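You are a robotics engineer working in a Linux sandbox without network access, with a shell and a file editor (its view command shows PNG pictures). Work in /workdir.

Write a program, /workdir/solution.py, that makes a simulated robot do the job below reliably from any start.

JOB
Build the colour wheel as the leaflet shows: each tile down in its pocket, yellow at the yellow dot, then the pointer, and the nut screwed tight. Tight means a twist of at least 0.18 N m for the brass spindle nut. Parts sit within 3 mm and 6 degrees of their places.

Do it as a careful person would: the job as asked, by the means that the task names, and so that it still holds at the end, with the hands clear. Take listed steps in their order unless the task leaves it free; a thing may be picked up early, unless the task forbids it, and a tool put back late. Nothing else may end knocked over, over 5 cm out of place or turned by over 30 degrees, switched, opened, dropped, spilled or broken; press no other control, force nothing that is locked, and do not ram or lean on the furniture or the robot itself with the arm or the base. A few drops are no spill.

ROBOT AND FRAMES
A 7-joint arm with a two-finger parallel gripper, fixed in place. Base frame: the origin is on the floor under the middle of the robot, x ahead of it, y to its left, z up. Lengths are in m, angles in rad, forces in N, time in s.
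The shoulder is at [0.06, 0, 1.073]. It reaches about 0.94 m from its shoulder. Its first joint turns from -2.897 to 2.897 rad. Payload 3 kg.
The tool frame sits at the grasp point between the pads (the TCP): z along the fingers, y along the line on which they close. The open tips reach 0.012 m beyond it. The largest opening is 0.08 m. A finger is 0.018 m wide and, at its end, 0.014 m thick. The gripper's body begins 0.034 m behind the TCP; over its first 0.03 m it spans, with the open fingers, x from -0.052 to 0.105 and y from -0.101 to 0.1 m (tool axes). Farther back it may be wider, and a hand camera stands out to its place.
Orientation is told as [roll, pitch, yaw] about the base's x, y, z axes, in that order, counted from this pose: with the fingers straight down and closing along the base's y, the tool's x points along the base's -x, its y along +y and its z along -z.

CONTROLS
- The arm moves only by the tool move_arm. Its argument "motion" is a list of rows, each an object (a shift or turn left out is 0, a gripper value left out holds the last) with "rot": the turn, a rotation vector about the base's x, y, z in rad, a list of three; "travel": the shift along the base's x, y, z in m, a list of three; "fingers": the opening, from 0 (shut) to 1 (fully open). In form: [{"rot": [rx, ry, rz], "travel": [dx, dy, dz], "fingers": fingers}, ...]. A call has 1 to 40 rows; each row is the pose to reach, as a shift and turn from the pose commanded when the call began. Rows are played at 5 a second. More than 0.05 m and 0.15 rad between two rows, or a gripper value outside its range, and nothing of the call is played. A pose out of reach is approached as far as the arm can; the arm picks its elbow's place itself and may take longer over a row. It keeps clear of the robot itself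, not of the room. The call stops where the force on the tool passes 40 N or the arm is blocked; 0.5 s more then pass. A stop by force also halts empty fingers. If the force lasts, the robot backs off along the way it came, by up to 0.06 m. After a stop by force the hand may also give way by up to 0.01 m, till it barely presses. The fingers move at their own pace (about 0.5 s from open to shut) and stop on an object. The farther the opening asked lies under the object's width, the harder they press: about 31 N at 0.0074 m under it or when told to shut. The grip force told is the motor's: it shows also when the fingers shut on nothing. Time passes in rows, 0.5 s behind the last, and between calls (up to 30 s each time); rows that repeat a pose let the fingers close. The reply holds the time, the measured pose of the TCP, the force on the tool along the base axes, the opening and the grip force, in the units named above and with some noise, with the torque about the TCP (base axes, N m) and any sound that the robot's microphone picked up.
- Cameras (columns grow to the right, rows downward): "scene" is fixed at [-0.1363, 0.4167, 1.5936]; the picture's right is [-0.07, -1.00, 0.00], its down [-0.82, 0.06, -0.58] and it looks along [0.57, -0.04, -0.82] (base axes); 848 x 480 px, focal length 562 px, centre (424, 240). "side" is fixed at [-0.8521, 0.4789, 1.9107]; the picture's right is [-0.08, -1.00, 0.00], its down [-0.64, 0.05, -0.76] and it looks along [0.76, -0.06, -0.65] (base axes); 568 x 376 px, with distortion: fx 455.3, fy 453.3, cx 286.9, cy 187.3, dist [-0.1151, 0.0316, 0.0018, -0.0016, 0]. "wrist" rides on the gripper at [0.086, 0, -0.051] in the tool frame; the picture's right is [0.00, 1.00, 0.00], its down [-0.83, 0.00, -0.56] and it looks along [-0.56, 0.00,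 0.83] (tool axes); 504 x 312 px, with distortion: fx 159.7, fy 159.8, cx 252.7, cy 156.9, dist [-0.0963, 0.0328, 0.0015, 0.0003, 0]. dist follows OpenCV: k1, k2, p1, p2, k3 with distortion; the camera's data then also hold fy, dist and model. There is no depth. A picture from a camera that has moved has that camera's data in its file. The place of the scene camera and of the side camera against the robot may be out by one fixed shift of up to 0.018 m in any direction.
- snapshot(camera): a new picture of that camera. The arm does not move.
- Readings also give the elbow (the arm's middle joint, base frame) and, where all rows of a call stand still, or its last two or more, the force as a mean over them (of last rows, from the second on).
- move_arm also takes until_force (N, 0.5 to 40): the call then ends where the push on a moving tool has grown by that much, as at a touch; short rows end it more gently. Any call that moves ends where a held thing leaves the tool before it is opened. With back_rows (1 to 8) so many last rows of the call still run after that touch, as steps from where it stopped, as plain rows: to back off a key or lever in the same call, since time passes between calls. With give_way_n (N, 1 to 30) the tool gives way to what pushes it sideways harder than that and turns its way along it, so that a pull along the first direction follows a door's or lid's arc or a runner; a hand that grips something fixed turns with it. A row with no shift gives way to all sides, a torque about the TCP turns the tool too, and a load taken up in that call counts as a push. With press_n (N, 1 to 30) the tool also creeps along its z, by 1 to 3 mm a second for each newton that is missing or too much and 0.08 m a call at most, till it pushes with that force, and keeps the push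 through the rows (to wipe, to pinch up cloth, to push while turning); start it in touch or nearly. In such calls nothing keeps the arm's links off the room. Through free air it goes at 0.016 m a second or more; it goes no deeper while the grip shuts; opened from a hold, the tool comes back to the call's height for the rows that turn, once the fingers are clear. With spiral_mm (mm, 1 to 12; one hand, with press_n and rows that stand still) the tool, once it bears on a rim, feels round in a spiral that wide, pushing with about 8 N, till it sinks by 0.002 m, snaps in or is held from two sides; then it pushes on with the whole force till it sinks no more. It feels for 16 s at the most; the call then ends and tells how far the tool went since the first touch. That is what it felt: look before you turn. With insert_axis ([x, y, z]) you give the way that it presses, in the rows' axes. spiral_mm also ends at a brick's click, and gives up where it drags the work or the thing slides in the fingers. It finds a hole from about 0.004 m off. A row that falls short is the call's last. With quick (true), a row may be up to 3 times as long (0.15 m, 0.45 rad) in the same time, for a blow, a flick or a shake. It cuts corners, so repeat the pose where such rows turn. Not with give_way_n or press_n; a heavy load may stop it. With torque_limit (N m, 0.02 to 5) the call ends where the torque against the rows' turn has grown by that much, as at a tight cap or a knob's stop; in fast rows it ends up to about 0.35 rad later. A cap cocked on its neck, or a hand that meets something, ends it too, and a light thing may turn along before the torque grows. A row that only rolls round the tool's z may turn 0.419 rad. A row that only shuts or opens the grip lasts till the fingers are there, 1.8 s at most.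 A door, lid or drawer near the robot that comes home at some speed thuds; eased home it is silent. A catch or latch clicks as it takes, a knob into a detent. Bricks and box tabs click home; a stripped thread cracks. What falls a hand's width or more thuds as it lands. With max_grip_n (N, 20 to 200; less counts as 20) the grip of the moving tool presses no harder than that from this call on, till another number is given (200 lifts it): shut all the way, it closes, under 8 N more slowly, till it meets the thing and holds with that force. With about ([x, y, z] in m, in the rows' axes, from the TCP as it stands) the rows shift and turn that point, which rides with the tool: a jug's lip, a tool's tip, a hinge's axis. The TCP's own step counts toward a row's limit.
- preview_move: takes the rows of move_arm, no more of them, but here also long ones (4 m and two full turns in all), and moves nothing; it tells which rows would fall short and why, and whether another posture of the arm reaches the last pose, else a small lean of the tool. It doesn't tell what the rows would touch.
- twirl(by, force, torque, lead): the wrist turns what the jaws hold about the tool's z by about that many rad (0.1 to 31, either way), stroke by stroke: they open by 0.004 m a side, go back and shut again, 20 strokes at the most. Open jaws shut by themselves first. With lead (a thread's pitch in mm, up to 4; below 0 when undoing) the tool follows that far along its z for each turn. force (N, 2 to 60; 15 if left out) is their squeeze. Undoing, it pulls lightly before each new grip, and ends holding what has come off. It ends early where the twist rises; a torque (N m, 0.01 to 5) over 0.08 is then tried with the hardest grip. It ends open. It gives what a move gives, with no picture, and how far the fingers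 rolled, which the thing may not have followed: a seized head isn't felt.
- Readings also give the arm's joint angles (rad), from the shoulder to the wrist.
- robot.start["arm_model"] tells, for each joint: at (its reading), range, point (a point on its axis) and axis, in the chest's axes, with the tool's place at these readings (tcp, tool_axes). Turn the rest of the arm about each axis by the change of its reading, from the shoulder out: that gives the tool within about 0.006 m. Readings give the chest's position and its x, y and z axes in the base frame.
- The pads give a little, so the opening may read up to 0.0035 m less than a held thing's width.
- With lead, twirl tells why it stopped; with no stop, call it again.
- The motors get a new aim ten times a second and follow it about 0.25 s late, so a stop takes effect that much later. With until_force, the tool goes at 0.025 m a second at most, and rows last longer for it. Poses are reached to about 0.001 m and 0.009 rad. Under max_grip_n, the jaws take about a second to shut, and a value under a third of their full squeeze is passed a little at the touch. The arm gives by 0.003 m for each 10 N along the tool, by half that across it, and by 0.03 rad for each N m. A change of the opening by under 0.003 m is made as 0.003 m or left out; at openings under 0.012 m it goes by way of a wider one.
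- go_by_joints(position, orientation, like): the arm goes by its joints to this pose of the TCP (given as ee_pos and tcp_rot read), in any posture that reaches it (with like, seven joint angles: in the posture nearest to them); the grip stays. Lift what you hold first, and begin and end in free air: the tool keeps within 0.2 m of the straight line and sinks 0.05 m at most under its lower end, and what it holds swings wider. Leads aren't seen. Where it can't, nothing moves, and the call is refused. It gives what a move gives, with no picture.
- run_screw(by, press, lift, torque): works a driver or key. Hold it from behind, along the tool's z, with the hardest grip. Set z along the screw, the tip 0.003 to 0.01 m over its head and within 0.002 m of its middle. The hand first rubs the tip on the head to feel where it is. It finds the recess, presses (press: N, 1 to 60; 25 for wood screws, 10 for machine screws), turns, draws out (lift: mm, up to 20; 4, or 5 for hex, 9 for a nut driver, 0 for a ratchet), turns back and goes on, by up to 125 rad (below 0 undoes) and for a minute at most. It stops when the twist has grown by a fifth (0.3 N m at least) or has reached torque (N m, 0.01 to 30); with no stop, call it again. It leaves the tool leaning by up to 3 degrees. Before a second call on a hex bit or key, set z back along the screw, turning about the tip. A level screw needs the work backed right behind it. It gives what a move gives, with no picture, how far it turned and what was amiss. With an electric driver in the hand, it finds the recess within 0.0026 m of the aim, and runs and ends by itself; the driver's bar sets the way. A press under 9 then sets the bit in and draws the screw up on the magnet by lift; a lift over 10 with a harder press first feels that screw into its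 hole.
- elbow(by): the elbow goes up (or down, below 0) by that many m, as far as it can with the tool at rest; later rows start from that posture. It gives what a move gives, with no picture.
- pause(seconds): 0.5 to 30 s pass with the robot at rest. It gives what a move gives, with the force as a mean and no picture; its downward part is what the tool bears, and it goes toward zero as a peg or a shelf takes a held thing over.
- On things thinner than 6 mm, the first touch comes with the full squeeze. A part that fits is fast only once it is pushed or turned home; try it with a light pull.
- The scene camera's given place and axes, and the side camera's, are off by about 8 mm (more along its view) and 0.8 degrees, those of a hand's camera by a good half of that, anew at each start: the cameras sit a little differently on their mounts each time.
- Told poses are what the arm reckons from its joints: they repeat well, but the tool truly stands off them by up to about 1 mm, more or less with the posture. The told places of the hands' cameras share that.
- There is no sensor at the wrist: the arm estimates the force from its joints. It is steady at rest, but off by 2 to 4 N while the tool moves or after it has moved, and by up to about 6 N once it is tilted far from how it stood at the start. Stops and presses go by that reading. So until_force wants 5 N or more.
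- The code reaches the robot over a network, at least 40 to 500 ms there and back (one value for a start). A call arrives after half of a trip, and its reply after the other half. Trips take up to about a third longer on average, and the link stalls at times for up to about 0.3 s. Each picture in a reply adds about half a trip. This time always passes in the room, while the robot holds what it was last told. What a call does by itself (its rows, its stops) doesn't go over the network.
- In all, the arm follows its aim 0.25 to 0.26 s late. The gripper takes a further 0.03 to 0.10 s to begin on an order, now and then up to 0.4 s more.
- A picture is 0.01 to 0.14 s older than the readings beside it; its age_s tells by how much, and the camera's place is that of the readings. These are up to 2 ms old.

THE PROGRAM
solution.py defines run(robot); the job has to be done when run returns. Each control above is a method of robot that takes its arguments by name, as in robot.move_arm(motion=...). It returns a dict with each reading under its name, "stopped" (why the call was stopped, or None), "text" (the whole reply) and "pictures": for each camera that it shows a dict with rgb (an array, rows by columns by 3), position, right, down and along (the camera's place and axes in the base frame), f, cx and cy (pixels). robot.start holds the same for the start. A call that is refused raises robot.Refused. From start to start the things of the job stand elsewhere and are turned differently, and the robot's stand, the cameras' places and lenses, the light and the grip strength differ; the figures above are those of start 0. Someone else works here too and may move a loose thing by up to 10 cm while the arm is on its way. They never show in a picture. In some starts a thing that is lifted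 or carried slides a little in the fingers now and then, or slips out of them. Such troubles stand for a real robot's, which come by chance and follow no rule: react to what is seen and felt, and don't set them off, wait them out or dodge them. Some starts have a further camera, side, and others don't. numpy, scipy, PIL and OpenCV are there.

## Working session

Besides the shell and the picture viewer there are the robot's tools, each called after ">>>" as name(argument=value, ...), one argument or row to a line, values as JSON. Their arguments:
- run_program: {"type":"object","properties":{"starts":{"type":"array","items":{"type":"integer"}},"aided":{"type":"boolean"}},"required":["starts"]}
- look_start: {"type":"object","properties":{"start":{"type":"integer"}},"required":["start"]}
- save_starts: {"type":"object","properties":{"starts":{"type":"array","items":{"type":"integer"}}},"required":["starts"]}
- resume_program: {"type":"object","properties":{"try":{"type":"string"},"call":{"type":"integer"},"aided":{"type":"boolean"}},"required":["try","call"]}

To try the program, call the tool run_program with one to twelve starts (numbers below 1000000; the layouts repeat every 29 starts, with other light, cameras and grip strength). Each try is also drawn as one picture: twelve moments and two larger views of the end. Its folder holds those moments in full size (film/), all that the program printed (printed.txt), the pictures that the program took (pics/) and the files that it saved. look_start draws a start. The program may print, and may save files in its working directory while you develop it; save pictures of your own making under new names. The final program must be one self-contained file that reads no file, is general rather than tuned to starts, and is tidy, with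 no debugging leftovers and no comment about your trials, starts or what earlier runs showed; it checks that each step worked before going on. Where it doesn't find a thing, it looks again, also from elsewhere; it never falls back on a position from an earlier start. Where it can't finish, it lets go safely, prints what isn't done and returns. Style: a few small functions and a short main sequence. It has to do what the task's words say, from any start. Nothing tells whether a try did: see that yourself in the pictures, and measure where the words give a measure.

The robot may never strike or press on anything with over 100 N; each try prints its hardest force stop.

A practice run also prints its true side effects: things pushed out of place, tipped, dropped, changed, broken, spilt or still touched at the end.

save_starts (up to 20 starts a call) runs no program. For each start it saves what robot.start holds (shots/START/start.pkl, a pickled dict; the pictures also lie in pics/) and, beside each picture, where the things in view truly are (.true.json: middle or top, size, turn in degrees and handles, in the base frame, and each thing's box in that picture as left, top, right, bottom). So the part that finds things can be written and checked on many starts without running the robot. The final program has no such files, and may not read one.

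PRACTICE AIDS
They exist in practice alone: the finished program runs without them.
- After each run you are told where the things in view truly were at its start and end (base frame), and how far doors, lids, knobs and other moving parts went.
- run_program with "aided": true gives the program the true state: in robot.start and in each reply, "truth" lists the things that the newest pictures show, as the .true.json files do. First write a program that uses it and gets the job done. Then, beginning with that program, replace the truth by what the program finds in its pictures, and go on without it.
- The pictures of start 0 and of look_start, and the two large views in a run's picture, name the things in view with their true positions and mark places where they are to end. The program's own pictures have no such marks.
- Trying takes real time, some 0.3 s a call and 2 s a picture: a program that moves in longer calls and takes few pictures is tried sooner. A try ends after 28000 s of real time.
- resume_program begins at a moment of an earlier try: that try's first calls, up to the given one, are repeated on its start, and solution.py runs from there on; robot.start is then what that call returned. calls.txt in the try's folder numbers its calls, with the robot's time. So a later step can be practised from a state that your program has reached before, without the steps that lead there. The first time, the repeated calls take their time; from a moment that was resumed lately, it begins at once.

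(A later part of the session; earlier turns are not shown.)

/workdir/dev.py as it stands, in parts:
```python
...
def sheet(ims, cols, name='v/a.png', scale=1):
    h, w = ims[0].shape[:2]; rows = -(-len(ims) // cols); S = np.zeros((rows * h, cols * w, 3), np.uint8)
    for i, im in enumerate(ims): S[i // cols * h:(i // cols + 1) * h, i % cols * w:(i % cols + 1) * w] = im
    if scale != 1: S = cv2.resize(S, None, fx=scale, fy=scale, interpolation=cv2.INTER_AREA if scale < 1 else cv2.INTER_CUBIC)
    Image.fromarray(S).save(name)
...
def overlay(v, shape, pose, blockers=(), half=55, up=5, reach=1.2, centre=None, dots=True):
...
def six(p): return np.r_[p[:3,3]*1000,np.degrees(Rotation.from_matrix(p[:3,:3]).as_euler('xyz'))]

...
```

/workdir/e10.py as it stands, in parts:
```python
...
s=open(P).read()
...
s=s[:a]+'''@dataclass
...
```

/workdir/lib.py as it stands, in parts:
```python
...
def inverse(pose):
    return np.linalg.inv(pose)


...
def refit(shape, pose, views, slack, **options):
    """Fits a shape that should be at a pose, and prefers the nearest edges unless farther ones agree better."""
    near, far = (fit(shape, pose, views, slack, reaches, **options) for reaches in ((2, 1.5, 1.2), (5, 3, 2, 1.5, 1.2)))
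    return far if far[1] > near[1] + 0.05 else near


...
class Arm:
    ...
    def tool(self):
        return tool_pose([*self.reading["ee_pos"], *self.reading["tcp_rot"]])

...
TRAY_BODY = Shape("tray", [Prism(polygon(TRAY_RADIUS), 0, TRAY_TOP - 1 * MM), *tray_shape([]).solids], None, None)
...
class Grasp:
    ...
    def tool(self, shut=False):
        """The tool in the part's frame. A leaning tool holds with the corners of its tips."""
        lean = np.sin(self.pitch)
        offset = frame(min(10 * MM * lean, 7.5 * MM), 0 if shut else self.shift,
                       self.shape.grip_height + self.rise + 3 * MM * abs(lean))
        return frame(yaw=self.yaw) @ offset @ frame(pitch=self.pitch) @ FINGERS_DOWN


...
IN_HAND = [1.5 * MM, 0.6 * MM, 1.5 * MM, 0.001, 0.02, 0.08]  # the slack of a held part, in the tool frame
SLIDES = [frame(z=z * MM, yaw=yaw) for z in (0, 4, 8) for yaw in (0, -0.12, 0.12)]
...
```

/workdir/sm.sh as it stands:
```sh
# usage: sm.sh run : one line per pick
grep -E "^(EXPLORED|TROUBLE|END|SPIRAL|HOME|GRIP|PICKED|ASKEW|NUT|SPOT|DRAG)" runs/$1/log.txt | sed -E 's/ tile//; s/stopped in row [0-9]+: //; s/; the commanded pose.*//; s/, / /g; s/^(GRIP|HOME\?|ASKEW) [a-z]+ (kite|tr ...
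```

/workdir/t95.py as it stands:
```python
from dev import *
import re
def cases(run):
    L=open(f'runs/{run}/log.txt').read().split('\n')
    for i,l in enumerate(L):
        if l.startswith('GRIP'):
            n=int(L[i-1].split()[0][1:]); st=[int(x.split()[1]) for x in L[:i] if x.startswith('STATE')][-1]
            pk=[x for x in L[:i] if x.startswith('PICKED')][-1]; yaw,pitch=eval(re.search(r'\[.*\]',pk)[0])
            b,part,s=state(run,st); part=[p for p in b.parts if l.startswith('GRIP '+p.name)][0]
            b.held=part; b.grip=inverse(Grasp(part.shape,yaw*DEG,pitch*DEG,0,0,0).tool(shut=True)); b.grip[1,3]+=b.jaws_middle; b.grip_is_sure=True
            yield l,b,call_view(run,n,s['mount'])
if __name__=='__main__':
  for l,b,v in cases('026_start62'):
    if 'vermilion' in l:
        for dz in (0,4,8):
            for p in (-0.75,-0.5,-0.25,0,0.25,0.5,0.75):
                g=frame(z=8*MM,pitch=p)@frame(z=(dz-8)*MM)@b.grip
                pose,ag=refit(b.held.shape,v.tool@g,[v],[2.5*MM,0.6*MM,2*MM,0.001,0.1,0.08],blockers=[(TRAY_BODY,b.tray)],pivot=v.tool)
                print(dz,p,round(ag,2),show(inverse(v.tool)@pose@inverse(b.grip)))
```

>>> run_program(
  starts=[29,65,66,67,75,76,78,80,82,84,85,86],
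)

```text
start 29: the program ran to its end; ended at 1644 s after 738 calls; force stops 0; side effects: none; picture: runs/029_start29/film.png
truly, at the start (base frame, m): yellow ring tile middle [0.25, 0.498, 0.754], turned -63.0 degrees; amber ring tile middle [0.416, 0.53, 0.754], turned -36.0 degrees; orange ring tile middle [0.188, 0.42, 0.754], turned -37.0 degrees; vermilion ring tile middle [0.367, 0.467, 0.754], turned -53.0 degrees; red ring tile middle [0.268, 0.689, 0.754], turned -167.0 degrees; magenta ring tile middle [0.304, 0.437, 0.754], turned -50.0 degrees; violet ring tile middle [0.235, 0.6, 0.754], turned -39.0 degrees; indigo ring tile middle [0.247, 0.369, 0.754], turned 44.0 degrees; blue ring tile middle [0.499, 0.744, 0.754], turned -132.0 degrees; teal ring tile middle [0.189, 0.547, 0.754], turned -40.0 degrees; green ring tile middle [0.13, 0.492, 0.754], turned -160.0 degrees; lime ring tile middle [0.327, 0.58, 0.754], turned -98.0 degrees; yellow kite tile middle [0.59, 0.17, 0.754], turned 140.0 degrees; orange triangle tile middle [0.699, 0.131, 0.754], turned -71.0 degrees; red kite tile middle [0.651, 0.259, 0.754], turned -57.0 degrees; violet triangle tile middle [0.598, -0.025, 0.754], turned -33.0 degrees
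truly, at the end (base frame, m): yellow ring tile middle [0.535, 0.398, 0.776], turned -44.0 degrees; amber ring tile middle [0.56, 0.357, 0.776], turned -74.0 degrees; orange ring tile middle [0.561, 0.309, 0.776], turned -104.0 degrees; vermilion ring tile middle [0.538, 0.267, 0.776], turned -133.0 degrees; red ring tile middle [0.497, 0.243, 0.776], turned -164.0 degrees; magenta ring tile middle [0.45, 0.242, 0.776], turned 166.0 degrees; violet ring tile middle [0.408, 0.264, 0.776], turned 137.0 degrees; indigo ring tile middle [0.383, 0.305, 0.776], turned 106.0 degrees; blue ring tile middle [0.382, 0.352, 0.776], turned 76.0 degrees; teal ring tile middle [0.405, 0.394, 0.776], turned 46.0 degrees; green ring tile middle [0.446, 0.419, 0.776], turned 16.0 degrees; lime ring tile middle [0.493, 0.42, 0.776], turned -13.0 degrees; yellow kite tile middle [0.496, 0.357, 0.776], turned -44.0 degrees; orange triangle tile middle [0.522, 0.318, 0.776], turned -104.0 degrees; red kite tile middle [0.482, 0.297, 0.776], turned -163.0 degrees; violet triangle tile middle [0.435, 0.292, 0.776], turned 136.0 degrees
the arm did not get there (stopped in row 8: the held thing left the tool; the commanded pose is now the measured one); trying again
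the arm did not get there (stopped in row 1: the held thing left the tool; the commanded pose is now the measured one); trying again
the hand met something on its way down to the lime ring tile; trying again
the lime ring tile does not seem to sit right; trying again
the lime ring tile does not seem to sit right; trying again
the orange ring tile does not seem to sit right
the vermilion ring tile does not seem to sit right
the orange ring tile does not seem to sit right
the orange ring tile does not seem to sit right
the orange ring tile does not seem to sit right; trying again
the orange ring tile was not found; trying again
The colour wheel is built and the nut is tight.

start 65: the program ran to its end; ended at 1171 s after 535 calls; force stops 0; side effects: none; picture: runs/029_start65/film.png
truly, at the start (base frame, m): yellow ring tile middle [0.227, 0.604, 0.754], turned -35.0 degrees; amber ring tile middle [0.401, 0.756, 0.754], turned -133.0 degrees; orange ring tile middle [0.158, 0.565, 0.754], turned -6.0 degrees; vermilion ring tile middle [0.343, 0.661, 0.754], turned 45.0 degrees; red ring tile middle [0.246, 0.763, 0.754], turned -23.0 degrees; magenta ring tile middle [0.314, 0.574, 0.754], turned -43.0 degrees; violet ring tile middle [0.186, 0.838, 0.754], turned -43.0 degrees; indigo ring tile middle [0.219, 0.514, 0.754], turned -41.0 degrees; blue ring tile middle [0.344, 0.799, 0.754], turned 143.0 degrees; teal ring tile middle [0.202, 0.687, 0.754], turned 46.0 degrees; green ring tile middle [0.095, 0.692, 0.754], turned 96.0 degrees; lime ring tile middle [0.271, 0.646, 0.754], turned -45.0 degrees; yellow kite tile middle [0.574, 0.305, 0.754], turned -54.0 degrees; orange triangle tile middle [0.731, 0.28, 0.754], turned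 -38.0 degrees; red kite tile middle [0.644, 0.349, 0.754], turned -117.0 degrees; violet triangle tile middle [0.552, 0.126, 0.754], turned -59.0 degrees
truly, at the end (base frame, m): yellow ring tile middle [0.504, 0.499, 0.776], turned -46.0 degrees; amber ring tile middle [0.528, 0.457, 0.776], turned -76.0 degrees; orange ring tile middle [0.527, 0.41, 0.776], turned -106.0 degrees; vermilion ring tile middle [0.503, 0.368, 0.776], turned -136.0 degrees; red ring tile middle [0.461, 0.345, 0.776], turned -166.0 degrees; magenta ring tile middle [0.414, 0.345, 0.776], turned 165.0 degrees; violet ring tile middle [0.373, 0.37, 0.776], turned 134.0 degrees; indigo ring tile middle [0.35, 0.411, 0.776], turned 104.0 degrees; blue ring tile middle [0.35, 0.459, 0.776], turned 74.0 degrees; teal ring tile middle [0.375, 0.5, 0.776], turned 45.0 degrees; green ring tile middle [0.416, 0.523, 0.776], turned 14.0 degrees; lime ring tile middle [0.463, 0.523, 0.776], turned -16.0 degrees; yellow kite tile middle [0.464, 0.459, 0.776], turned -46.0 degrees; orange triangle tile middle [0.49, 0.42, 0.776], turned -106.0 degrees; red kite tile middle [0.448, 0.4, 0.776], turned -166.0 degrees; violet triangle tile middle [0.401, 0.398, 0.776], turned 134.0 degrees
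the blue ring tile has shifted in the fingers; trying again
the pointer has shifted in the fingers; trying again
the pointer has shifted in the fingers; trying again
The colour wheel is built and the nut is tight.

start 66: the program ran to its end; ended at 861 s after 423 calls; force stops 0; side effects: none; picture: runs/029_start66/film.png
truly, at the start (base frame, m): yellow ring tile middle [0.233, 0.585, 0.754], turned -53.0 degrees; amber ring tile middle [0.414, 0.605, 0.754], turned -45.0 degrees; orange ring tile middle [0.187, 0.517, 0.754], turned -56.0 degrees; vermilion ring tile middle [0.382, 0.545, 0.754], turned -129.0 degrees; red ring tile middle [0.287, 0.788, 0.754], turned 49.0 degrees; magenta ring tile middle [0.32, 0.501, 0.754], turned -50.0 degrees; violet ring tile middle [0.211, 0.715, 0.754], turned -126.0 degrees; indigo ring tile middle [0.259, 0.438, 0.754], turned 103.0 degrees; blue ring tile middle [0.391, 0.71, 0.754], turned 72.0 degrees; teal ring tile middle [0.16, 0.648, 0.754], turned -90.0 degrees; green ring tile middle [0.046, 0.609, 0.754], turned 41.0 degrees; lime ring tile middle [0.275, 0.645, 0.754], turned -24.0 degrees; yellow kite tile middle [0.566, 0.235, 0.754], turned 169.0 degrees; orange triangle tile middle [0.707, 0.213, 0.754], turned -57.0 degrees; red kite tile middle [0.637, 0.31, 0.754], turned -54.0 degrees; violet triangle tile middle [0.623, 0.061, 0.754], turned -37.0 degrees
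truly, at the end (base frame, m): yellow ring tile middle [0.538, 0.468, 0.776], turned -45.0 degrees; amber ring tile middle [0.563, 0.427, 0.776], turned -75.0 degrees; orange ring tile middle [0.562, 0.379, 0.776], turned -105.0 degrees; vermilion ring tile middle [0.538, 0.338, 0.776], turned -135.0 degrees; red ring tile middle [0.498, 0.314, 0.776], turned -165.0 degrees; magenta ring tile middle [0.45, 0.314, 0.776], turned 165.0 degrees; violet ring tile middle [0.409, 0.338, 0.776], turned 135.0 degrees; indigo ring tile middle [0.385, 0.379, 0.776], turned 105.0 degrees; blue ring tile middle [0.385, 0.427, 0.776], turned 75.0 degrees; teal ring tile middle [0.408, 0.468, 0.776], turned 45.0 degrees; green ring tile middle [0.45, 0.492, 0.776], turned 14.0 degrees; lime ring tile middle [0.497, 0.492, 0.776], turned -15.0 degrees; yellow kite tile middle [0.499, 0.428, 0.776], turned -45.0 degrees; orange triangle tile middle [0.525, 0.389, 0.776], turned -105.0 degrees; red kite tile middle [0.483, 0.368, 0.776], turned -164.0 degrees; violet triangle tile middle [0.437, 0.365, 0.776], turned 135.0 degrees
the pointer has shifted in the fingers; trying again
The colour wheel is built and the nut is tight.

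start 67: the program ran to its end; ended at 951 s after 437 calls; force stops 0; side effects: none; picture: runs/029_start67/film.png
truly, at the start (base frame, m): yellow ring tile middle [0.199, 0.535, 0.754], turned -44.0 degrees; amber ring tile middle [0.35, 0.576, 0.754], turned -40.0 degrees; orange ring tile middle [0.153, 0.474, 0.754], turned -47.0 degrees; vermilion ring tile middle [0.324, 0.501, 0.754], turned -68.0 degrees; red ring tile middle [0.281, 0.801, 0.754], turned -22.0 degrees; magenta ring tile middle [0.276, 0.45, 0.754], turned -29.0 degrees; violet ring tile middle [0.171, 0.711, 0.754], turned -3.0 degrees; indigo ring tile middle [0.196, 0.415, 0.754], turned -47.0 degrees; blue ring tile middle [0.419, 0.743, 0.754], turned 37.0 degrees; teal ring tile middle [0.087, 0.542, 0.754], turned -47.0 degrees; green ring tile middle [0.034, 0.599, 0.754], turned 152.0 degrees; lime ring tile middle [0.223, 0.61, 0.754], turned 156.0 degrees; yellow kite tile middle [0.565, 0.217, 0.754], turned -84.0 degrees; orange triangle tile middle [0.677, 0.161, 0.754], turned -24.0 degrees; red kite tile middle [0.633, 0.292, 0.754], turned -35.0 degrees; violet triangle tile middle [0.653, 0.026, 0.754], turned -117.0 degrees
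truly, at the end (base frame, m): yellow ring tile middle [0.499, 0.433, 0.776], turned -43.0 degrees; amber ring tile middle [0.524, 0.392, 0.776], turned -73.0 degrees; orange ring tile middle [0.525, 0.344, 0.776], turned -103.0 degrees; vermilion ring tile middle [0.503, 0.302, 0.776], turned -133.0 degrees; red ring tile middle [0.463, 0.277, 0.776], turned -163.0 degrees; magenta ring tile middle [0.415, 0.276, 0.776], turned 167.0 degrees; violet ring tile middle [0.373, 0.298, 0.776], turned 137.0 degrees; indigo ring tile middle [0.348, 0.339, 0.776], turned 107.0 degrees; blue ring tile middle [0.346, 0.386, 0.776], turned 77.0 degrees; teal ring tile middle [0.369, 0.428, 0.776], turned 47.0 degrees; green ring tile middle [0.41, 0.454, 0.776], turned 17.0 degrees; lime ring tile middle [0.457, 0.456, 0.776], turned -13.0 degrees; yellow kite tile middle [0.461, 0.392, 0.776], turned -43.0 degrees; orange triangle tile middle [0.488, 0.353, 0.776], turned -104.0 degrees; red kite tile middle [0.447, 0.331, 0.776], turned -163.0 degrees; violet triangle tile middle [0.4, 0.327, 0.776], turned 137.0 degrees
The colour wheel is built and the nut is tight.

start 75: the program ran to its end; ended at 898 s after 428 calls; force stops 0; side effects: none; picture: runs/029_start75/film.png
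truly, at the start (base frame, m): yellow ring tile middle [0.275, 0.527, 0.754], turned -32.0 degrees; amber ring tile middle [0.436, 0.559, 0.754], turned -46.0 degrees; orange ring tile middle [0.196, 0.49, 0.754], turned 123.0 degrees; vermilion ring tile middle [0.398, 0.5, 0.754], turned -45.0 degrees; red ring tile middle [0.416, 0.695, 0.754], turned 39.0 degrees; magenta ring tile middle [0.351, 0.451, 0.754], turned -50.0 degrees; violet ring tile middle [0.29, 0.656, 0.754], turned -17.0 degrees; indigo ring tile middle [0.298, 0.408, 0.754], turned -66.0 degrees; blue ring tile middle [0.398, 0.622, 0.754], turned -46.0 degrees; teal ring tile middle [0.228, 0.614, 0.754], turned 160.0 degrees; green ring tile middle [0.098, 0.611, 0.754], turned 164.0 degrees; lime ring tile middle [0.345, 0.568, 0.754], turned -38.0 degrees; yellow kite tile middle [0.616, 0.193, 0.754], turned -15.0 degrees; orange triangle tile middle [0.753, 0.146, 0.754], turned -31.0 degrees; red kite tile middle [0.698, 0.275, 0.754], turned 150.0 degrees; violet triangle tile middle [0.655, 0.036, 0.754], turned -58.0 degrees
truly, at the end (base frame, m): yellow ring tile middle [0.576, 0.427, 0.776], turned -45.0 degrees; amber ring tile middle [0.6, 0.386, 0.776], turned -75.0 degrees; orange ring tile middle [0.6, 0.338, 0.776], turned -106.0 degrees; vermilion ring tile middle [0.576, 0.297, 0.776], turned -135.0 degrees; red ring tile middle [0.534, 0.273, 0.776], turned -165.0 degrees; magenta ring tile middle [0.487, 0.273, 0.776], turned 165.0 degrees; violet ring tile middle [0.446, 0.297, 0.776], turned 135.0 degrees; indigo ring tile middle [0.422, 0.338, 0.776], turned 105.0 degrees; blue ring tile middle [0.422, 0.386, 0.776], turned 75.0 degrees; teal ring tile middle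 [0.446, 0.427, 0.776], turned 45.0 degrees; green ring tile middle [0.487, 0.451, 0.776], turned 15.0 degrees; lime ring tile middle [0.535, 0.451, 0.776], turned -15.0 degrees; yellow kite tile middle [0.536, 0.388, 0.776], turned -45.0 degrees; orange triangle tile middle [0.562, 0.349, 0.776], turned -105.0 degrees; red kite tile middle [0.52, 0.328, 0.776], turned -165.0 degrees; violet triangle tile middle [0.473, 0.324, 0.776], turned 135.0 degrees
the fingers shut to 0.0 mm, which is not the violet ring tile; trying again
The colour wheel is built and the nut is tight.

start 76: the program ran to its end; ended at 866 s after 408 calls; force stops 0; side effects: none; picture: runs/029_start76/film.png
truly, at the start (base frame, m): yellow ring tile middle [0.235, 0.495, 0.754], turned -60.0 degrees; amber ring tile middle [0.403, 0.526, 0.754], turned -38.0 degrees; orange ring tile middle [0.15, 0.465, 0.754], turned 123.0 degrees; vermilion ring tile middle [0.362, 0.482, 0.754], turned -49.0 degrees; red ring tile middle [0.387, 0.754, 0.754], turned 79.0 degrees; magenta ring tile middle [0.293, 0.436, 0.754], turned -86.0 degrees; violet ring tile middle [0.239, 0.731, 0.754], turned -48.0 degrees; indigo ring tile middle [0.219, 0.374, 0.754], turned -101.0 degrees; blue ring tile middle [0.336, 0.625, 0.754], turned 88.0 degrees; teal ring tile middle [0.164, 0.62, 0.754], turned 11.0 degrees; green ring tile middle [0.1, 0.527, 0.754], turned 155.0 degrees; lime ring tile middle [0.281, 0.554, 0.754], turned -43.0 degrees; yellow kite tile middle [0.613, 0.19, 0.754], turned -29.0 degrees; orange triangle tile middle [0.702, 0.106, 0.754], turned -48.0 degrees; red kite tile middle [0.659, 0.278, 0.754], turned -123.0 degrees; violet triangle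 tile middle [0.587, 0.031, 0.754], turned -69.0 degrees
truly, at the end (base frame, m): yellow ring tile middle [0.536, 0.392, 0.776], turned -46.0 degrees; amber ring tile middle [0.559, 0.35, 0.776], turned -76.0 degrees; orange ring tile middle [0.558, 0.303, 0.776], turned -106.0 degrees; vermilion ring tile middle [0.534, 0.262, 0.776], turned -136.0 degrees; red ring tile middle [0.493, 0.238, 0.776], turned -166.0 degrees; magenta ring tile middle [0.445, 0.239, 0.776], turned 164.0 degrees; violet ring tile middle [0.404, 0.263, 0.776], turned 134.0 degrees; indigo ring tile middle [0.381, 0.304, 0.776], turned 104.0 degrees; blue ring tile middle [0.381, 0.352, 0.776], turned 74.0 degrees; teal ring tile middle [0.406, 0.393, 0.776], turned 44.0 degrees; green ring tile middle [0.448, 0.416, 0.776], turned 14.0 degrees; lime ring tile middle [0.495, 0.416, 0.776], turned -16.0 degrees; yellow kite tile middle [0.496, 0.352, 0.776], turned -46.0 degrees; orange triangle tile middle [0.521, 0.313, 0.776], turned -106.0 degrees; red kite tile middle [0.479, 0.292, 0.776], turned -166.0 degrees; violet triangle tile middle [0.432, 0.29, 0.776], turned 134.0 degrees
The colour wheel is built and the nut is tight.

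start 78: the program ran to its end; ended at 827 s after 407 calls; force stops 0; side effects: none; picture: runs/029_start78/film.png
truly, at the start (base frame, m): yellow ring tile middle [0.229, 0.543, 0.754], turned -27.0 degrees; amber ring tile middle [0.403, 0.614, 0.754], turned -37.0 degrees; orange ring tile middle [0.158, 0.501, 0.754], turned -99.0 degrees; vermilion ring tile middle [0.351, 0.554, 0.754], turned -47.0 degrees; red ring tile middle [0.261, 0.78, 0.754], turned 114.0 degrees; magenta ring tile middle [0.308, 0.484, 0.754], turned 158.0 degrees; violet ring tile middle [0.115, 0.68, 0.754], turned -114.0 degrees; indigo ring tile middle [0.251, 0.429, 0.754], turned -37.0 degrees; blue ring tile middle [0.342, 0.681, 0.754], turned 156.0 degrees; teal ring tile middle [0.252, 0.659, 0.754], turned 53.0 degrees; green ring tile middle [0.082, 0.595, 0.754], turned 63.0 degrees; lime ring tile middle [0.306, 0.614, 0.754], turned -41.0 degrees; yellow kite tile middle [0.606, 0.278, 0.754], turned -34.0 degrees; orange triangle tile middle [0.669, 0.204, 0.754], turned -63.0 degrees; red kite tile middle [0.662, 0.34, 0.754], turned -73.0 degrees; violet triangle tile middle [0.559, 0.074, 0.754], turned 137.0 degrees
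truly, at the end (base frame, m): yellow ring tile middle [0.535, 0.471, 0.776], turned -44.0 degrees; amber ring tile middle [0.559, 0.43, 0.776], turned -74.0 degrees; orange ring tile middle [0.56, 0.383, 0.776], turned -104.0 degrees; vermilion ring tile middle [0.537, 0.34, 0.776], turned -134.0 degrees; red ring tile middle [0.496, 0.316, 0.776], turned -164.0 degrees; magenta ring tile middle [0.449, 0.315, 0.776], turned 166.0 degrees; violet ring tile middle [0.407, 0.338, 0.776], turned 136.0 degrees; indigo ring tile middle [0.383, 0.379, 0.776], turned 106.0 degrees; blue ring tile middle [0.382, 0.427, 0.776], turned 76.0 degrees; teal ring tile middle [0.405, 0.468, 0.776], turned 47.0 degrees; green ring tile middle [0.445, 0.493, 0.776], turned 16.0 degrees; lime ring tile middle [0.493, 0.494, 0.776], turned -14.0 degrees; yellow kite tile middle [0.496, 0.43, 0.776], turned -44.0 degrees; orange triangle tile middle [0.522, 0.392, 0.776], turned -104.0 degrees; red kite tile middle [0.481, 0.37, 0.776], turned -164.0 degrees; violet triangle tile middle [0.435, 0.366, 0.776], turned 136.0 degrees
the yellow kite tile has moved; trying again
The colour wheel is built and the nut is tight.

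start 80: the program ran to its end; ended at 1034 s after 419 calls; force stops 0; side effects: none; picture: runs/029_start80/film.png
truly, at the start (base frame, m): yellow ring tile middle [0.171, 0.475, 0.754], turned -40.0 degrees; amber ring tile middle [0.355, 0.521, 0.754], turned -117.0 degrees; orange ring tile middle [0.095, 0.401, 0.754], turned -8.0 degrees; vermilion ring tile middle [0.295, 0.458, 0.754], turned -45.0 degrees; red ring tile middle [0.312, 0.761, 0.754], turned 45.0 degrees; magenta ring tile middle [0.251, 0.414, 0.754], turned -49.0 degrees; violet ring tile middle [0.108, 0.581, 0.754], turned -142.0 degrees; indigo ring tile middle [0.192, 0.377, 0.754], turned -62.0 degrees; blue ring tile middle [0.259, 0.644, 0.754], turned -163.0 degrees; teal ring tile middle [0.034, 0.618, 0.754], turned 28.0 degrees; green ring tile middle [0.068, 0.502, 0.754], turned -47.0 degrees; lime ring tile middle [0.206, 0.574, 0.754], turned -25.0 degrees; yellow kite tile middle [0.503, 0.185, 0.754], turned -30.0 degrees; orange triangle tile middle [0.679, 0.111, 0.754], turned -41.0 degrees; red kite tile middle [0.561, 0.242, 0.754], turned -60.0 degrees; violet triangle tile middle [0.597, -0.012, 0.754], turned 21.0 degrees
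truly, at the end (base frame, m): yellow ring tile middle [0.466, 0.393, 0.776], turned -46.0 degrees; amber ring tile middle [0.489, 0.35, 0.776], turned -76.0 degrees; orange ring tile middle [0.489, 0.303, 0.776], turned -106.0 degrees; vermilion ring tile middle [0.465, 0.262, 0.776], turned -136.0 degrees; red ring tile middle [0.423, 0.239, 0.776], turned -166.0 degrees; magenta ring tile middle [0.375, 0.239, 0.776], turned 165.0 degrees; violet ring tile middle [0.335, 0.263, 0.776], turned 134.0 degrees; indigo ring tile middle [0.311, 0.305, 0.776], turned 104.0 degrees; blue ring tile middle [0.312, 0.353, 0.776], turned 74.0 degrees; teal ring tile middle [0.336, 0.394, 0.776], turned 44.0 degrees; green ring tile middle [0.378, 0.417, 0.776], turned 14.0 degrees; lime ring tile middle [0.425, 0.417, 0.776], turned -16.0 degrees; yellow kite tile middle [0.426, 0.352, 0.776], turned -46.0 degrees; orange triangle tile middle [0.452, 0.314, 0.776], turned -105.0 degrees; red kite tile middle [0.409, 0.293, 0.776], turned -166.0 degrees; violet triangle tile middle [0.363, 0.291, 0.776], turned 134.0 degrees
The colour wheel is built and the nut is tight.

start 82: the program ran to its end; ended at 996 s after 463 calls; force stops 0; side effects: none; picture: runs/029_start82/film.png
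truly, at the start (base frame, m): yellow ring tile middle [0.231, 0.537, 0.754], turned 149.0 degrees; amber ring tile middle [0.409, 0.59, 0.754], turned -42.0 degrees; orange ring tile middle [0.192, 0.475, 0.754], turned -155.0 degrees; vermilion ring tile middle [0.36, 0.543, 0.754], turned -64.0 degrees; red ring tile middle [0.281, 0.745, 0.754], turned 55.0 degrees; magenta ring tile middle [0.314, 0.495, 0.754], turned -56.0 degrees; violet ring tile middle [0.347, 0.674, 0.754], turned -37.0 degrees; indigo ring tile middle [0.259, 0.425, 0.754], turned 69.0 degrees; blue ring tile middle [0.405, 0.763, 0.754], turned 172.0 degrees; teal ring tile middle [0.214, 0.705, 0.754], turned 117.0 degrees; green ring tile middle [0.11, 0.573, 0.754], turned -36.0 degrees; lime ring tile middle [0.286, 0.611, 0.754], turned -151.0 degrees; yellow kite tile middle [0.608, 0.244, 0.754], turned 55.0 degrees; orange triangle tile middle [0.761, 0.207, 0.754], turned -75.0 degrees; red kite tile middle [0.689, 0.291, 0.754], turned -42.0 degrees; violet triangle tile middle [0.616, 0.086, 0.754], turned 148.0 degrees
truly, at the end (base frame, m): yellow ring tile middle [0.538, 0.465, 0.776], turned -45.0 degrees; amber ring tile middle [0.563, 0.424, 0.776], turned -75.0 degrees; orange ring tile middle [0.563, 0.376, 0.776], turned -105.0 degrees; vermilion ring tile middle [0.539, 0.335, 0.776], turned -135.0 degrees; red ring tile middle [0.498, 0.311, 0.776], turned -165.0 degrees; magenta ring tile middle [0.451, 0.31, 0.776], turned 165.0 degrees; violet ring tile middle [0.41, 0.334, 0.776], turned 135.0 degrees; indigo ring tile middle [0.385, 0.375, 0.776], turned 105.0 degrees; blue ring tile middle [0.385, 0.423, 0.776], turned 76.0 degrees; teal ring tile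 middle [0.409, 0.464, 0.776], turned 46.0 degrees; green ring tile middle [0.45, 0.489, 0.776], turned 15.0 degrees; lime ring tile middle [0.497, 0.488, 0.776], turned -14.0 degrees; yellow kite tile middle [0.499, 0.425, 0.776], turned -45.0 degrees; orange triangle tile middle [0.525, 0.386, 0.776], turned -105.0 degrees; red kite tile middle [0.483, 0.364, 0.776], turned -165.0 degrees; violet triangle tile middle [0.437, 0.362, 0.776], turned 135.0 degrees
The colour wheel is built and the nut is tight.

start 84: the program ran to its end; ended at 904 s after 426 calls; force stops 0; side effects: none; picture: runs/029_start84/film.png
truly, at the start (base frame, m): yellow ring tile middle [0.543, 0.277, 0.754], turned 12.0 degrees; amber ring tile middle [0.709, 0.187, 0.754], turned 90.0 degrees; orange ring tile middle [0.455, 0.302, 0.754], turned -134.0 degrees; vermilion ring tile middle [0.639, 0.167, 0.754], turned -96.0 degrees; red ring tile middle [0.889, 0.309, 0.754], turned -125.0 degrees; magenta ring tile middle [0.562, 0.191, 0.754], turned -82.0 degrees; violet ring tile middle [0.641, 0.416, 0.754], turned -118.0 degrees; indigo ring tile middle [0.484, 0.2, 0.754], turned -68.0 degrees; blue ring tile middle [0.759, 0.343, 0.754], turned -59.0 degrees; teal ring tile middle [0.574, 0.345, 0.754], turned -95.0 degrees; green ring tile middle [0.495, 0.409, 0.754], turned 126.0 degrees; lime ring tile middle [0.631, 0.305, 0.754], turned 91.0 degrees; yellow kite tile middle [0.594, -0.207, 0.754], turned -94.0 degrees; orange triangle tile middle [0.637, -0.357, 0.754], turned 101.0 degrees; red kite tile middle [0.686, -0.227, 0.754], turned -84.0 degrees; violet triangle tile middle [0.485, -0.295, 0.754], turned -103.0 degrees
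truly, at the end (base frame, m): yellow ring tile middle [0.706, -0.002, 0.776], turned -89.0 degrees; amber ring tile middle [0.695, -0.049, 0.776], turned -120.0 degrees; orange ring tile middle [0.661, -0.083, 0.776], turned -149.0 degrees; vermilion ring tile middle [0.616, -0.096, 0.776], turned -179.0 degrees; red ring tile middle [0.569, -0.084, 0.776], turned 151.0 degrees; magenta ring tile middle [0.535, -0.051, 0.776], turned 121.0 degrees; violet ring tile middle [0.522, -0.005, 0.776], turned 91.0 degrees; indigo ring tile middle [0.534, 0.041, 0.776], turned 61.0 degrees; blue ring tile middle [0.567, 0.075, 0.776], turned 31.0 degrees; teal ring tile middle [0.613, 0.088, 0.776], turned 1.0 degrees; green ring tile middle [0.659, 0.076, 0.776], turned -29.0 degrees; lime ring tile middle [0.693, 0.044, 0.776], turned -59.0 degrees; yellow kite tile middle [0.65, -0.003, 0.776], turned -89.0 degrees; orange triangle tile middle [0.641, -0.049, 0.776], turned -149.0 degrees; red kite tile middle [0.597, -0.035, 0.776], turned 151.0 degrees; violet triangle tile middle [0.561, -0.004, 0.776], turned 91.0 degrees
The colour wheel is built and the nut is tight.

start 85: the program ran to its end; ended at 951 s after 439 calls; force stops 0; side effects: none; picture: runs/029_start85/film.png
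truly, at the start (base frame, m): yellow ring tile middle [0.221, 0.539, 0.754], turned 126.0 degrees; amber ring tile middle [0.365, 0.578, 0.754], turned -36.0 degrees; orange ring tile middle [0.149, 0.459, 0.754], turned -12.0 degrees; vermilion ring tile middle [0.319, 0.524, 0.754], turned -38.0 degrees; red ring tile middle [0.248, 0.666, 0.754], turned -48.0 degrees; magenta ring tile middle [0.282, 0.464, 0.754], turned -69.0 degrees; violet ring tile middle [0.23, 0.808, 0.754], turned -120.0 degrees; indigo ring tile middle [0.213, 0.405, 0.754], turned -154.0 degrees; blue ring tile middle [0.298, 0.744, 0.754], turned 117.0 degrees; teal ring tile middle [0.13, 0.683, 0.754], turned 1.0 degrees; green ring tile middle [0.063, 0.586, 0.754], turned -169.0 degrees; lime ring tile middle [0.269, 0.584, 0.754], turned -44.0 degrees; yellow kite tile middle [0.558, 0.236, 0.754], turned -35.0 degrees; orange triangle tile middle [0.667, 0.141, 0.754], turned -54.0 degrees; red kite tile middle [0.627, 0.287, 0.754], turned -41.0 degrees; violet triangle tile middle [0.6, 0.03, 0.754], turned 147.0 degrees
truly, at the end (base frame, m): yellow ring tile middle [0.501, 0.432, 0.776], turned -45.0 degrees; amber ring tile middle [0.525, 0.39, 0.776], turned -76.0 degrees; orange ring tile middle [0.525, 0.343, 0.776], turned -105.0 degrees; vermilion ring tile middle [0.5, 0.301, 0.776], turned -135.0 degrees; red ring tile middle [0.46, 0.278, 0.776], turned -165.0 degrees; magenta ring tile middle [0.412, 0.278, 0.776], turned 165.0 degrees; violet ring tile middle [0.371, 0.301, 0.776], turned 135.0 degrees; indigo ring tile middle [0.347, 0.343, 0.776], turned 105.0 degrees; blue ring tile middle [0.347, 0.39, 0.776], turned 75.0 degrees; teal ring tile middle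 [0.371, 0.432, 0.776], turned 45.0 degrees; green ring tile middle [0.412, 0.456, 0.776], turned 15.0 degrees; lime ring tile middle [0.46, 0.455, 0.776], turned -17.0 degrees; yellow kite tile middle [0.461, 0.392, 0.776], turned -45.0 degrees; orange triangle tile middle [0.487, 0.352, 0.776], turned -105.0 degrees; red kite tile middle [0.445, 0.331, 0.776], turned -165.0 degrees; violet triangle tile middle [0.399, 0.329, 0.776], turned 135.0 degrees
the fingers shut to 0.0 mm, which is not the orange triangle tile; trying again
The colour wheel is built and the nut is tight.

start 86: the program ran to its end; ended at 1007 s after 464 calls; force stops 0; side effects: none; picture: runs/029_start86/film.png
truly, at the start (base frame, m): yellow ring tile middle [0.291, 0.508, 0.754], turned -34.0 degrees; amber ring tile middle [0.493, 0.524, 0.754], turned -58.0 degrees; orange ring tile middle [0.268, 0.445, 0.754], turned -41.0 degrees; vermilion ring tile middle [0.444, 0.475, 0.754], turned -50.0 degrees; red ring tile middle [0.382, 0.731, 0.754], turned 8.0 degrees; magenta ring tile middle [0.374, 0.403, 0.754], turned -51.0 degrees; violet ring tile middle [0.298, 0.678, 0.754], turned 118.0 degrees; indigo ring tile middle [0.322, 0.368, 0.754], turned -56.0 degrees; blue ring tile middle [0.481, 0.699, 0.754], turned 128.0 degrees; teal ring tile middle [0.241, 0.614, 0.754], turned -29.0 degrees; green ring tile middle [0.189, 0.489, 0.754], turned 179.0 degrees; lime ring tile middle [0.443, 0.612, 0.754], turned 164.0 degrees; yellow kite tile middle [0.67, 0.183, 0.754], turned -63.0 degrees; orange triangle tile middle [0.781, 0.082, 0.754], turned -33.0 degrees; red kite tile middle [0.724, 0.256, 0.754], turned 138.0 degrees; violet triangle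 tile middle [0.665, -0.024, 0.754], turned 173.0 degrees
truly, at the end (base frame, m): yellow ring tile middle [0.607, 0.396, 0.776], turned -45.0 degrees; amber ring tile middle [0.63, 0.355, 0.776], turned -74.0 degrees; orange ring tile middle [0.63, 0.307, 0.776], turned -104.0 degrees; vermilion ring tile middle [0.608, 0.266, 0.776], turned -136.0 degrees; red ring tile middle [0.566, 0.242, 0.776], turned -164.0 degrees; magenta ring tile middle [0.518, 0.241, 0.776], turned 166.0 degrees; violet ring tile middle [0.477, 0.265, 0.776], turned 136.0 degrees; indigo ring tile middle [0.453, 0.306, 0.776], turned 105.0 degrees; blue ring tile middle [0.453, 0.353, 0.776], turned 76.0 degrees; teal ring tile middle [0.476, 0.396, 0.776], turned 45.0 degrees; green ring tile middle [0.518, 0.419, 0.776], turned 15.0 degrees; lime ring tile middle [0.565, 0.42, 0.776], turned -14.0 degrees; yellow kite tile middle [0.567, 0.356, 0.776], turned -46.0 degrees; orange triangle tile middle [0.594, 0.317, 0.776], turned -104.0 degrees; red kite tile middle [0.552, 0.296, 0.776], turned -164.0 degrees; violet triangle tile middle [0.505, 0.292, 0.776], turned 136.0 degrees
the green triangle tile has moved; trying again
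the hand met something on its way down to the pointer; trying again
The colour wheel is built and the nut is tight.
```

```bash
cd /workdir; n=$(grep -n "left the tool" runs/029_start29/log.txt | head -1 | cut -d: -f1); tail -n +$n runs/029_start29/log.txt | grep -E "^(STATE|FETCH|ASKEW|TROUBLE|SPOT|HOME\? .* N|PICKED|GRIP|SPIRAL|TRAY|NUT)" | sed -E 's/ tile//; s/stopped in row [0-9]+: //; s/; the commanded pose.*//; s/, / /g' | cut -c1-105 | awk '/^STATE/{printf "\n"} {printf "%s | ", $0}' | cut -c1-330 | tail -42; for s in 65 66; do sh sm.sh 029_start$s 300 | grep shifted; done
```

```text
TROUBLE the arm did not get there (the held thing left the tool | 
STATE 140 orange triangle try 2 | HOME? orange triangle N 0.67 [-0.2 0.4 -0.7] [5.3 1.4 1.0] | 
STATE 147 orange triangle try 3 | PICKED orange triangle [0.0 0.0] 0 w=0.0124 | GRIP orange triangle 0.90/0.90 [0.7 -0.1 -1.0] [0.0 0.4 -0.6] | SPIRAL it sank and bears again or is held from two sides | 
STATE 163 orange ring try 1 | PICKED orange ring [30.0 0.0] 0 w=0.0129 | GRIP orange ring 0.60/0.71 [-0.0 -0.7 -0.1] [0.0 0.0 -0.8] | 
STATE 182 green ring try 1 | PICKED green ring [330.0 0.0] 0 w=0.0129 | GRIP green ring 0.92/0.92 [0.9 0.2 -0.5] [-0.0 -0.2 -0.3] | 
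STATE 203 yellow ring try 1 | PICKED yellow ring [20.0 0.0] 0 w=0.0124 | GRIP yellow ring 0.72/0.80 [0.7 -0.3 -0.1] [0.0 0.5 3.5] | 
STATE 218 violet ring try 1 | PICKED violet ring [200.0 0.0] 0 w=0.0126 | GRIP violet ring 0.63/0.89 [-1.0 0.3 2.3] [-0.0 0.4 0.2] | 
STATE 235 red ring try 1 | PICKED red ring [190.0 0.0] 0 w=0.0129 | GRIP red ring 0.99/0.99 [0.9 0.6 -0.5] [-0.0 -0.4 0.1] | 
STATE 253 blue ring try 1 | FETCH blue ring r=0.863 ('Grasp' 247 45 -0.028 0.024 0 [0.8 0.0]) 9.3s | PICKED blue ring [247.0 45.0] -0.028 w=0.0126 | SPOT [393.7 692.0 740.5] [0.0 0.0 -39.1] 1.4s | 
STATE 268 blue ring try 2 | PICKED blue ring [20.0 0.0] 0 w=0.0126 | GRIP blue ring 0.94/0.94 [0.1 0.3 -0.3] [-0.0 -0.2 0.2] | 
STATE 290 indigo ring try 1 | PICKED indigo ring [0.0 0.0] 0 w=0.0112 | GRIP indigo ring 0.87/0.87 [0.2 0.2 -0.4] [0.0 -0.6 0.2] | 
STATE 305 magenta ring try 1 | PICKED magenta ring [180.0 0.0] 0 w=0.0116 | TROUBLE the arm did not get there (the held thing left the tool | 
STATE 316 magenta ring try 2 | 
STATE 323 magenta ring try 3 | PICKED magenta ring [180.0 0.0] 0 w=0.0112 | GRIP magenta ring 0.60/0.68 [0.8 0.0 -1.1] [-0.1 0.8 -1.9] | SPIRAL it sank and bears again or is held from two sides | 
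STATE 340 vermilion ring try 1 | PICKED vermilion ring [0.0 0.0] 0 w=0.0114 | GRIP vermilion ring 0.93/0.93 [1.0 -0.1 1.8] [0.0 -0.5 0.1] | 
STATE 357 teal ring try 1 | PICKED teal ring [0.0 0.0] 0 w=0.0112 | GRIP teal ring 0.92/0.92 [1.2 0.6 -0.7] [-0.0 -0.3 0.8] | SPIRAL None | TRAY [-1.5 -0.6 -0.1] [0.0 0.0 0.2] | 
STATE 374 lime ring try 1 | TROUBLE the hand met something on its way down to the lime ring | 
STATE 378 lime ring try 2 | 
STATE 387 lime ring try 3 | PICKED lime ring [0.0 0.0] 0 w=0.0112 | GRIP lime ring 0.90/0.90 [0.7 -0.6 -0.8] [0.0 -1.0 0.2] | SPIRAL it sank and bears again or is held from two sides | HOME? lime ring N 0.83 [0.5 -1.1 3.0] [-5.7 1.7 1.4] | TROUBLE the lime ring does not seem to sit right | 
STATE 405 lime ring try 4 | TRAY [-0.1 -0.1 -0.4] [0.0 0.0 1.5] | HOME? lime ring N 0.58 [0.2 -1.5 3.7] [-0.4 1.0 -0.4] | ASKEW lime ring [82.5 43.3 26.4] [-9.1 1.5 27.4] 9s | 
STATE 413 lime ring try 5 | FETCH lime ring r=0.607 ('Grasp' 97 9 0 0.016 0 [0.2 0.0]) 12.6s | PICKED lime ring [97.0 9.0] 0 w=0.0112 | SPOT [372.6 471.2 740.5] [0.0 0.0 87.1] 0.3s | 
STATE 425 amber ring try 1 | PICKED amber ring [0.0 0.0] 0 w=0.0112 | GRIP amber ring 0.76/0.86 [-1.2 -0.8 1.4] [-0.0 0.1 0.8] | TRAY [0.5 0.3 0.3] [0.0 0.0 -2.9] | SPIRAL it sank and bears again or is held from two sides | 
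STATE 441 lime ring try 6 | PICKED lime ring [0.0 0.0] 0 w=0.0112 | GRIP lime ring 0.82/0.82 [0.8 -0.1 -0.2] [0.0 -0.7 -0.2] | SPIRAL it sank and bears again or is held from two sides | HOME? lime ring N 0.50 [-0.1 -1.2 2.9] [3.0 1.0 -1.2] | TROUBLE the lime ring does not seem to sit right | 
STATE 457 lime ring try 7 | TRAY [0.1 -0.1 -0.2] [0.0 0.0 1.8] | HOME? lime ring N 0.67 [0.0 -0.5 3.5] [-2.6 2.5 -0.3] | ASKEW lime ring [83.3 42.9 26.6] [-8.8 0.9 27.4] 8s | 
STATE 465 lime ring try 8 | FETCH lime ring r=0.610 ('Grasp' 278 -1 0 0.016 0 [-0.0 0.0]) 12.3s | PICKED lime ring [278.0 -1.0] 0 w=0.0112 | SPOT [393.2 492.7 740.5] [0.0 0.0 85.5] 0.4s | 
STATE 478 lime ring try 9 | PICKED lime ring [0.0 0.0] 0 w=0.0112 | GRIP lime ring 0.81/0.81 [0.6 0.6 -1.2] [-0.0 -0.3 0.9] | TRAY [-0.2 -0.4 0.1] [0.0 0.0 2.9] | TRAY [0.2 -0.1 -0.5] [0.0 0.0 -2.9] | HOME? orange ring N 0.61 [0.5 -0.7 2.6] [-0.7 -0.3 -1.0] | HOME? vermilion ring N 0.82 [0.2 1.7 3.7] [2.9 2.1 -1.1] | 
STATE 502 orange ring try 2 | 
STATE 508 vermilion ring try 2 | HOME? vermilion ring N 0.86 [-0.0 2.1 4.1] [4.8 1.4 0.8] | ASKEW vermilion ring [3.1 -93.3 26.5] [7.4 1.2 -88.2] 8s | 
STATE 514 vermilion ring try 3 | FETCH vermilion ring r=0.553 ('Grasp' 90 -2 0 0.016 0 [-0.0 0.0]) 12.9s | PICKED vermilion ring [90.0 -2.0] 0 w=0.0112 | SPOT [593.1 212.7 740.5] [0.0 0.0 -49.3] 0.3s | 
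STATE 527 vermilion ring try 4 | PICKED vermilion ring [180.0 0.0] 0 w=0.0114 | GRIP vermilion ring 0.89/0.89 [-0.4 0.5 -1.2] [-0.0 0.1 0.7] | SPIRAL it sank and bears again or is held from two sides | HOME? orange ring N 0.51 [0.3 -0.7 2.5] [0.4 -0.1 -0.4] | 
STATE 551 orange ring try 3 | HOME? orange ring N 0.57 [0.3 -0.6 2.3] [0.5 0.3 -0.9] | 
STATE 563 orange ring try 4 | HOME? orange ring N 0.56 [0.2 -1.0 2.1] [-0.5 -0.6 -0.8] | ASKEW orange ring [48.0 -86.8 26.2] [0.3 -13.6 -61.3] 9s | 
STATE 569 orange ring try 5 | FETCH orange ring r=0.593 ('Grasp' 180 4 0 0.016 0 [0.1 0.0]) 11.5s | PICKED orange ring [180.0 4.0] 0 w=0.0129 | SPOT [612.6 232.0 740.5] [0.0 0.0 -24.1] 2.5s | 
STATE 581 orange ring try 6 | PICKED orange ring [50.0 0.0] 0 w=0.0126 | GRIP orange ring 0.74/0.82 [-0.1 -0.2 -0.3] [0.0 0.6 0.4] | TRAY [0.3 -0.0 -0.1] [0.0 0.0 2.9] | SPIRAL None | TRAY [0.3 -0.2 0.0] [0.0 0.0 -2.5] | HOME? orange ring N 0.47 [-0.4 0.1 0.3] [-3.2 -2.4 1.6] | TROUBLE the orange ring does not seem to sit right 
STATE 600 orange ring try 7 | HOME? orange ring N 0.47 [-0.1 -0.0 0.6] [-2.2 -1.2 1.7] | TROUBLE the orange ring was not found | 
STATE 640 orange ring try 8 | HOME? orange ring N 0.51 [-0.1 0.3 0.7] [-1.1 0.8 1.8] | ASKEW orange ring [42.9 -77.2 29.0] [0.2 1.2 -56.0] 9s | 
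STATE 647 orange ring try 9 | FETCH orange ring r=0.587 ('Grasp' 217 11 0 0.016 0 [0.2 0.0]) 16.3s | PICKED orange ring [217.0 11.0] 0 w=0.0124 | SPOT [613.1 232.3 740.5] [0.0 0.0 -18.8] 3.1s | 
STATE 660 orange ring try 10 | PICKED orange ring [130.0 0.0] 0 w=0.0129 | GRIP orange ring 0.88/0.88 [0.2 -0.1 -0.7] [-0.0 -0.3 0.3] | 
STATE 684 pointer try 5 | PICKED pointer [30.0 0.0] 0 w=0.0202 | GRIP pointer 0.88/0.88 [0.3 0.2 -0.8] [-0.0 -0.0 0.3] | 
STATE 706 nut try 1 | PICKED nut [60.0 0.0] 0 w=0.0281 | GRIP nut 0.97/0.97 [0.2 0.4 -0.7] [-0.0 0.2 0.6] | NUT resists True z=0.8269 | TRAY [-2.3 0.3 -0.2] [0.0 0.0 -0.0] | 
PICKED blue ring [160.0 0.0] 0 w=0.0128 | GRIP 0.95/0.95 [0.4 -0.3 -0.1] [-0.0 -0.5 -2.9] | TROUBLE the blue ring has shifted in the fingers | SPOT [278.1 477.7 740.3] [0.0 0.0 175.9] 1.8s | 
PICKED pointer [60.0 0.0] 0.028 w=0.02 | GRIP pointer 0.44/0.62 [-0.0 0.0 0.0] [-0.0 0.0 -0.0] | TROUBLE the pointer has shifted in the fingers | SPOT [536.6 274.9 740.3] [0.0 0.0 25.8] 2.6s | HOME? Y 0.89 [-0.0 -0.2 -0.6] [-0.1 0.6 -0.4] | HOME? Y 0.82 [-0.4 -0.3 0.2] [-1.2 0.5 -0.2] | HOME? Y 0.85
PICKED pointer [100.0 0.0] 0 w=0.0209 | GRIP pointer 0.46/0.57 [0.0 0.0 0.0] [-0.0 0.0 0.0] | TROUBLE the pointer has shifted in the fingers | SPOT [276.9 534.7 740.3] [0.0 0.0 63.3] 2.3s | HOME? Y 0.88 [-0.0 -0.1 -0.6] [0.0 0.6 -0.5] | HOME? Y 0.86 [-0.4 -0.3 0.2] [-1.0 0.6 0.0] | HOME? Y 0.81 [0.4
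PICKED pointer [100.0 0.0] 0.028 w=0.0205 | GRIP pointer 0.33/0.51 [-0.0 0.0 0.0] [-0.0 0.0 -0.0] | TROUBLE the pointer has shifted in the fingers | SPOT [374.3 562.8 740.1] [0.0 0.0 61.5] 2.0s | HOME? Y 0.92 [-0.5 -0.2 -0.4] [0.3 0.5 -0.2] | HOME? Y 0.82 [-0.1 -0.6 -0.1] [-0.2 0.4 0.3] | HOME? Y 0.
```

```bash
cd /workdir && cat runs/02[569]*/log.txt | grep "^GRIP pointer" | cut -c14-80 | sort | head -14; cat > t100.py <<'E'
from t95 import *
ims=[]
for run in ('029_start65','029_start66'):
  for l,b,v in cases(run):
    if 'pointer' not in l: continue
    bl=[(TRAY_BODY,b.tray)]
    r=[refit(b.held.shape,v.tool@s@b.grip,[v],IN_HAND,blockers=bl,pivot=v.tool) for s in SLIDES]
    a=np.array([x[1] for x in r]); k=a.argmax(); print(run,l[5:26],a.round(2),six(inverse(v.tool)@r[k][0]@inverse(b.grip)).round(1))
    ims.append(overlay(v,b.held.shape,r[k][0],bl,half=80,up=2,centre=(252,175)))
sheet(ims,3)
E
rm -f v/a.png; python3 t100.py
```

```text
0.27 [-0.9, -0.0, 0.2] [0.0, 0.2, 0.9]
0.27 [0.0, -0.2, -0.1] [-0.0, -0.0, 1.2]
0.27 [1.4, 0.3, -1.3] [-0.0, 0.3, -0.4]
0.32 [-0.3, 0.6, -0.4] [-0.0, -0.2, 1.1]
0.32 [-0.4, 0.2, -0.3] [-0.0, 0.0, 0.9]
0.33 [-1.1, 0.6, -0.1] [-0.0, -0.2, 0.7]
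0.33/0.51 [-0.0, 0.0, 0.0] [-0.0, 0.0, -0.0]
0.34 [-0.9, 0.3, -0.1] [-0.0, -0.0, 1.3]
0.36 [-0.2, 0.2, -0.3] [-0.0, -0.6, 0.8]
0.36 [-0.6, 0.4, -0.1] [-0.0, 0.0, 1.0]
0.39 [-0.5, 0.4, 0.2] [-0.0, -0.3, 0.4]
0.44 [0.1, 0.4, 0.4] [-0.0, -0.1, 0.3]
0.44/0.62 [-0.0, 0.0, 0.0] [-0.0, 0.0, -0.0]
0.46/0.57 [0.0, 0.0, 0.0] [-0.0, 0.0, 0.0]
029_start65 pointer 0.44/0.62 [-0 [0.35 0.32 0.47 0.41 0.42 0.6  0.32 0.21 0.56] [-0.4 -0.1  3.5  0.   0.4  6.5]
029_start65 pointer 0.46/0.57 [0. [0.52 0.59 0.52 0.55 0.3  0.35 0.35 0.35 0.24] [ 0.8  0.4 -0.5  0.  -0.2 -1. ]
029_start65 pointer 0.65/0.65 [0. [0.66 0.4  0.64 0.5  0.27 0.31 0.35 0.41 0.3 ] [ 0.   0.2 -0.2  0.  -0.1  2.1]
029_start66 pointer 0.33/0.51 [-0 [0.47 0.39 0.53 0.31 0.35 0.42 0.45 0.33 0.43] [ 0.6  0.6 -0.6 -0.1 -0.4  5.7]
029_start66 pointer 0.51/0.68 [0. [0.54 0.54 0.66 0.56 0.4  0.33 0.39 0.3  0.39] [ 0.7 -0.2 -0.2  0.   0.3  2.3]
```

View /workdir/v/a.png

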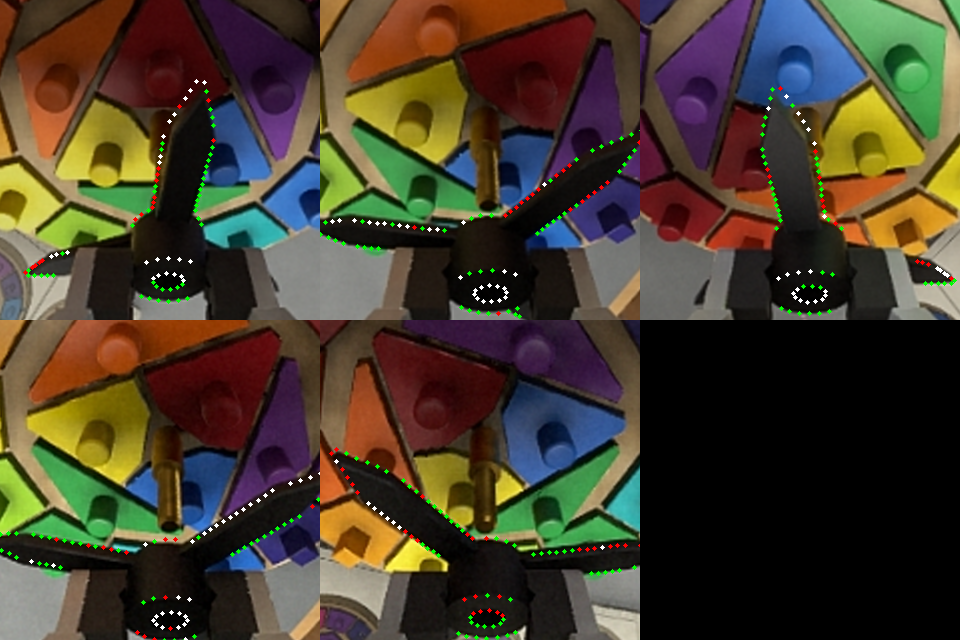

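```bash
cd /workdir && cat > t101.py <<'E'
from t95 import *
data=[]
for run in sorted(d.split('/')[1] for d in glob.glob('runs/02[69]_*/states.pkl')):
  for l,b,v in cases(run):
    if 'pointer' in l: data.append((run,l,b.grip,b.tray,v))
pickle.dump(data,open('pointer_views.pkl','wb')); print(len(data))
ims=[]
for run,l,g,tray,v in data[:40:4][:6]:
    im=(255*(v.rgb[95:265,167:337]/255.)**0.5).astype(np.uint8); ims.append(cv2.resize(im,None,fx=2.4,fy=2.4,interpolation=cv2.INTER_CUBIC))
sheet(ims,3)
E
rm -f v/a.png; python3 t101.py
```

```text
25
```

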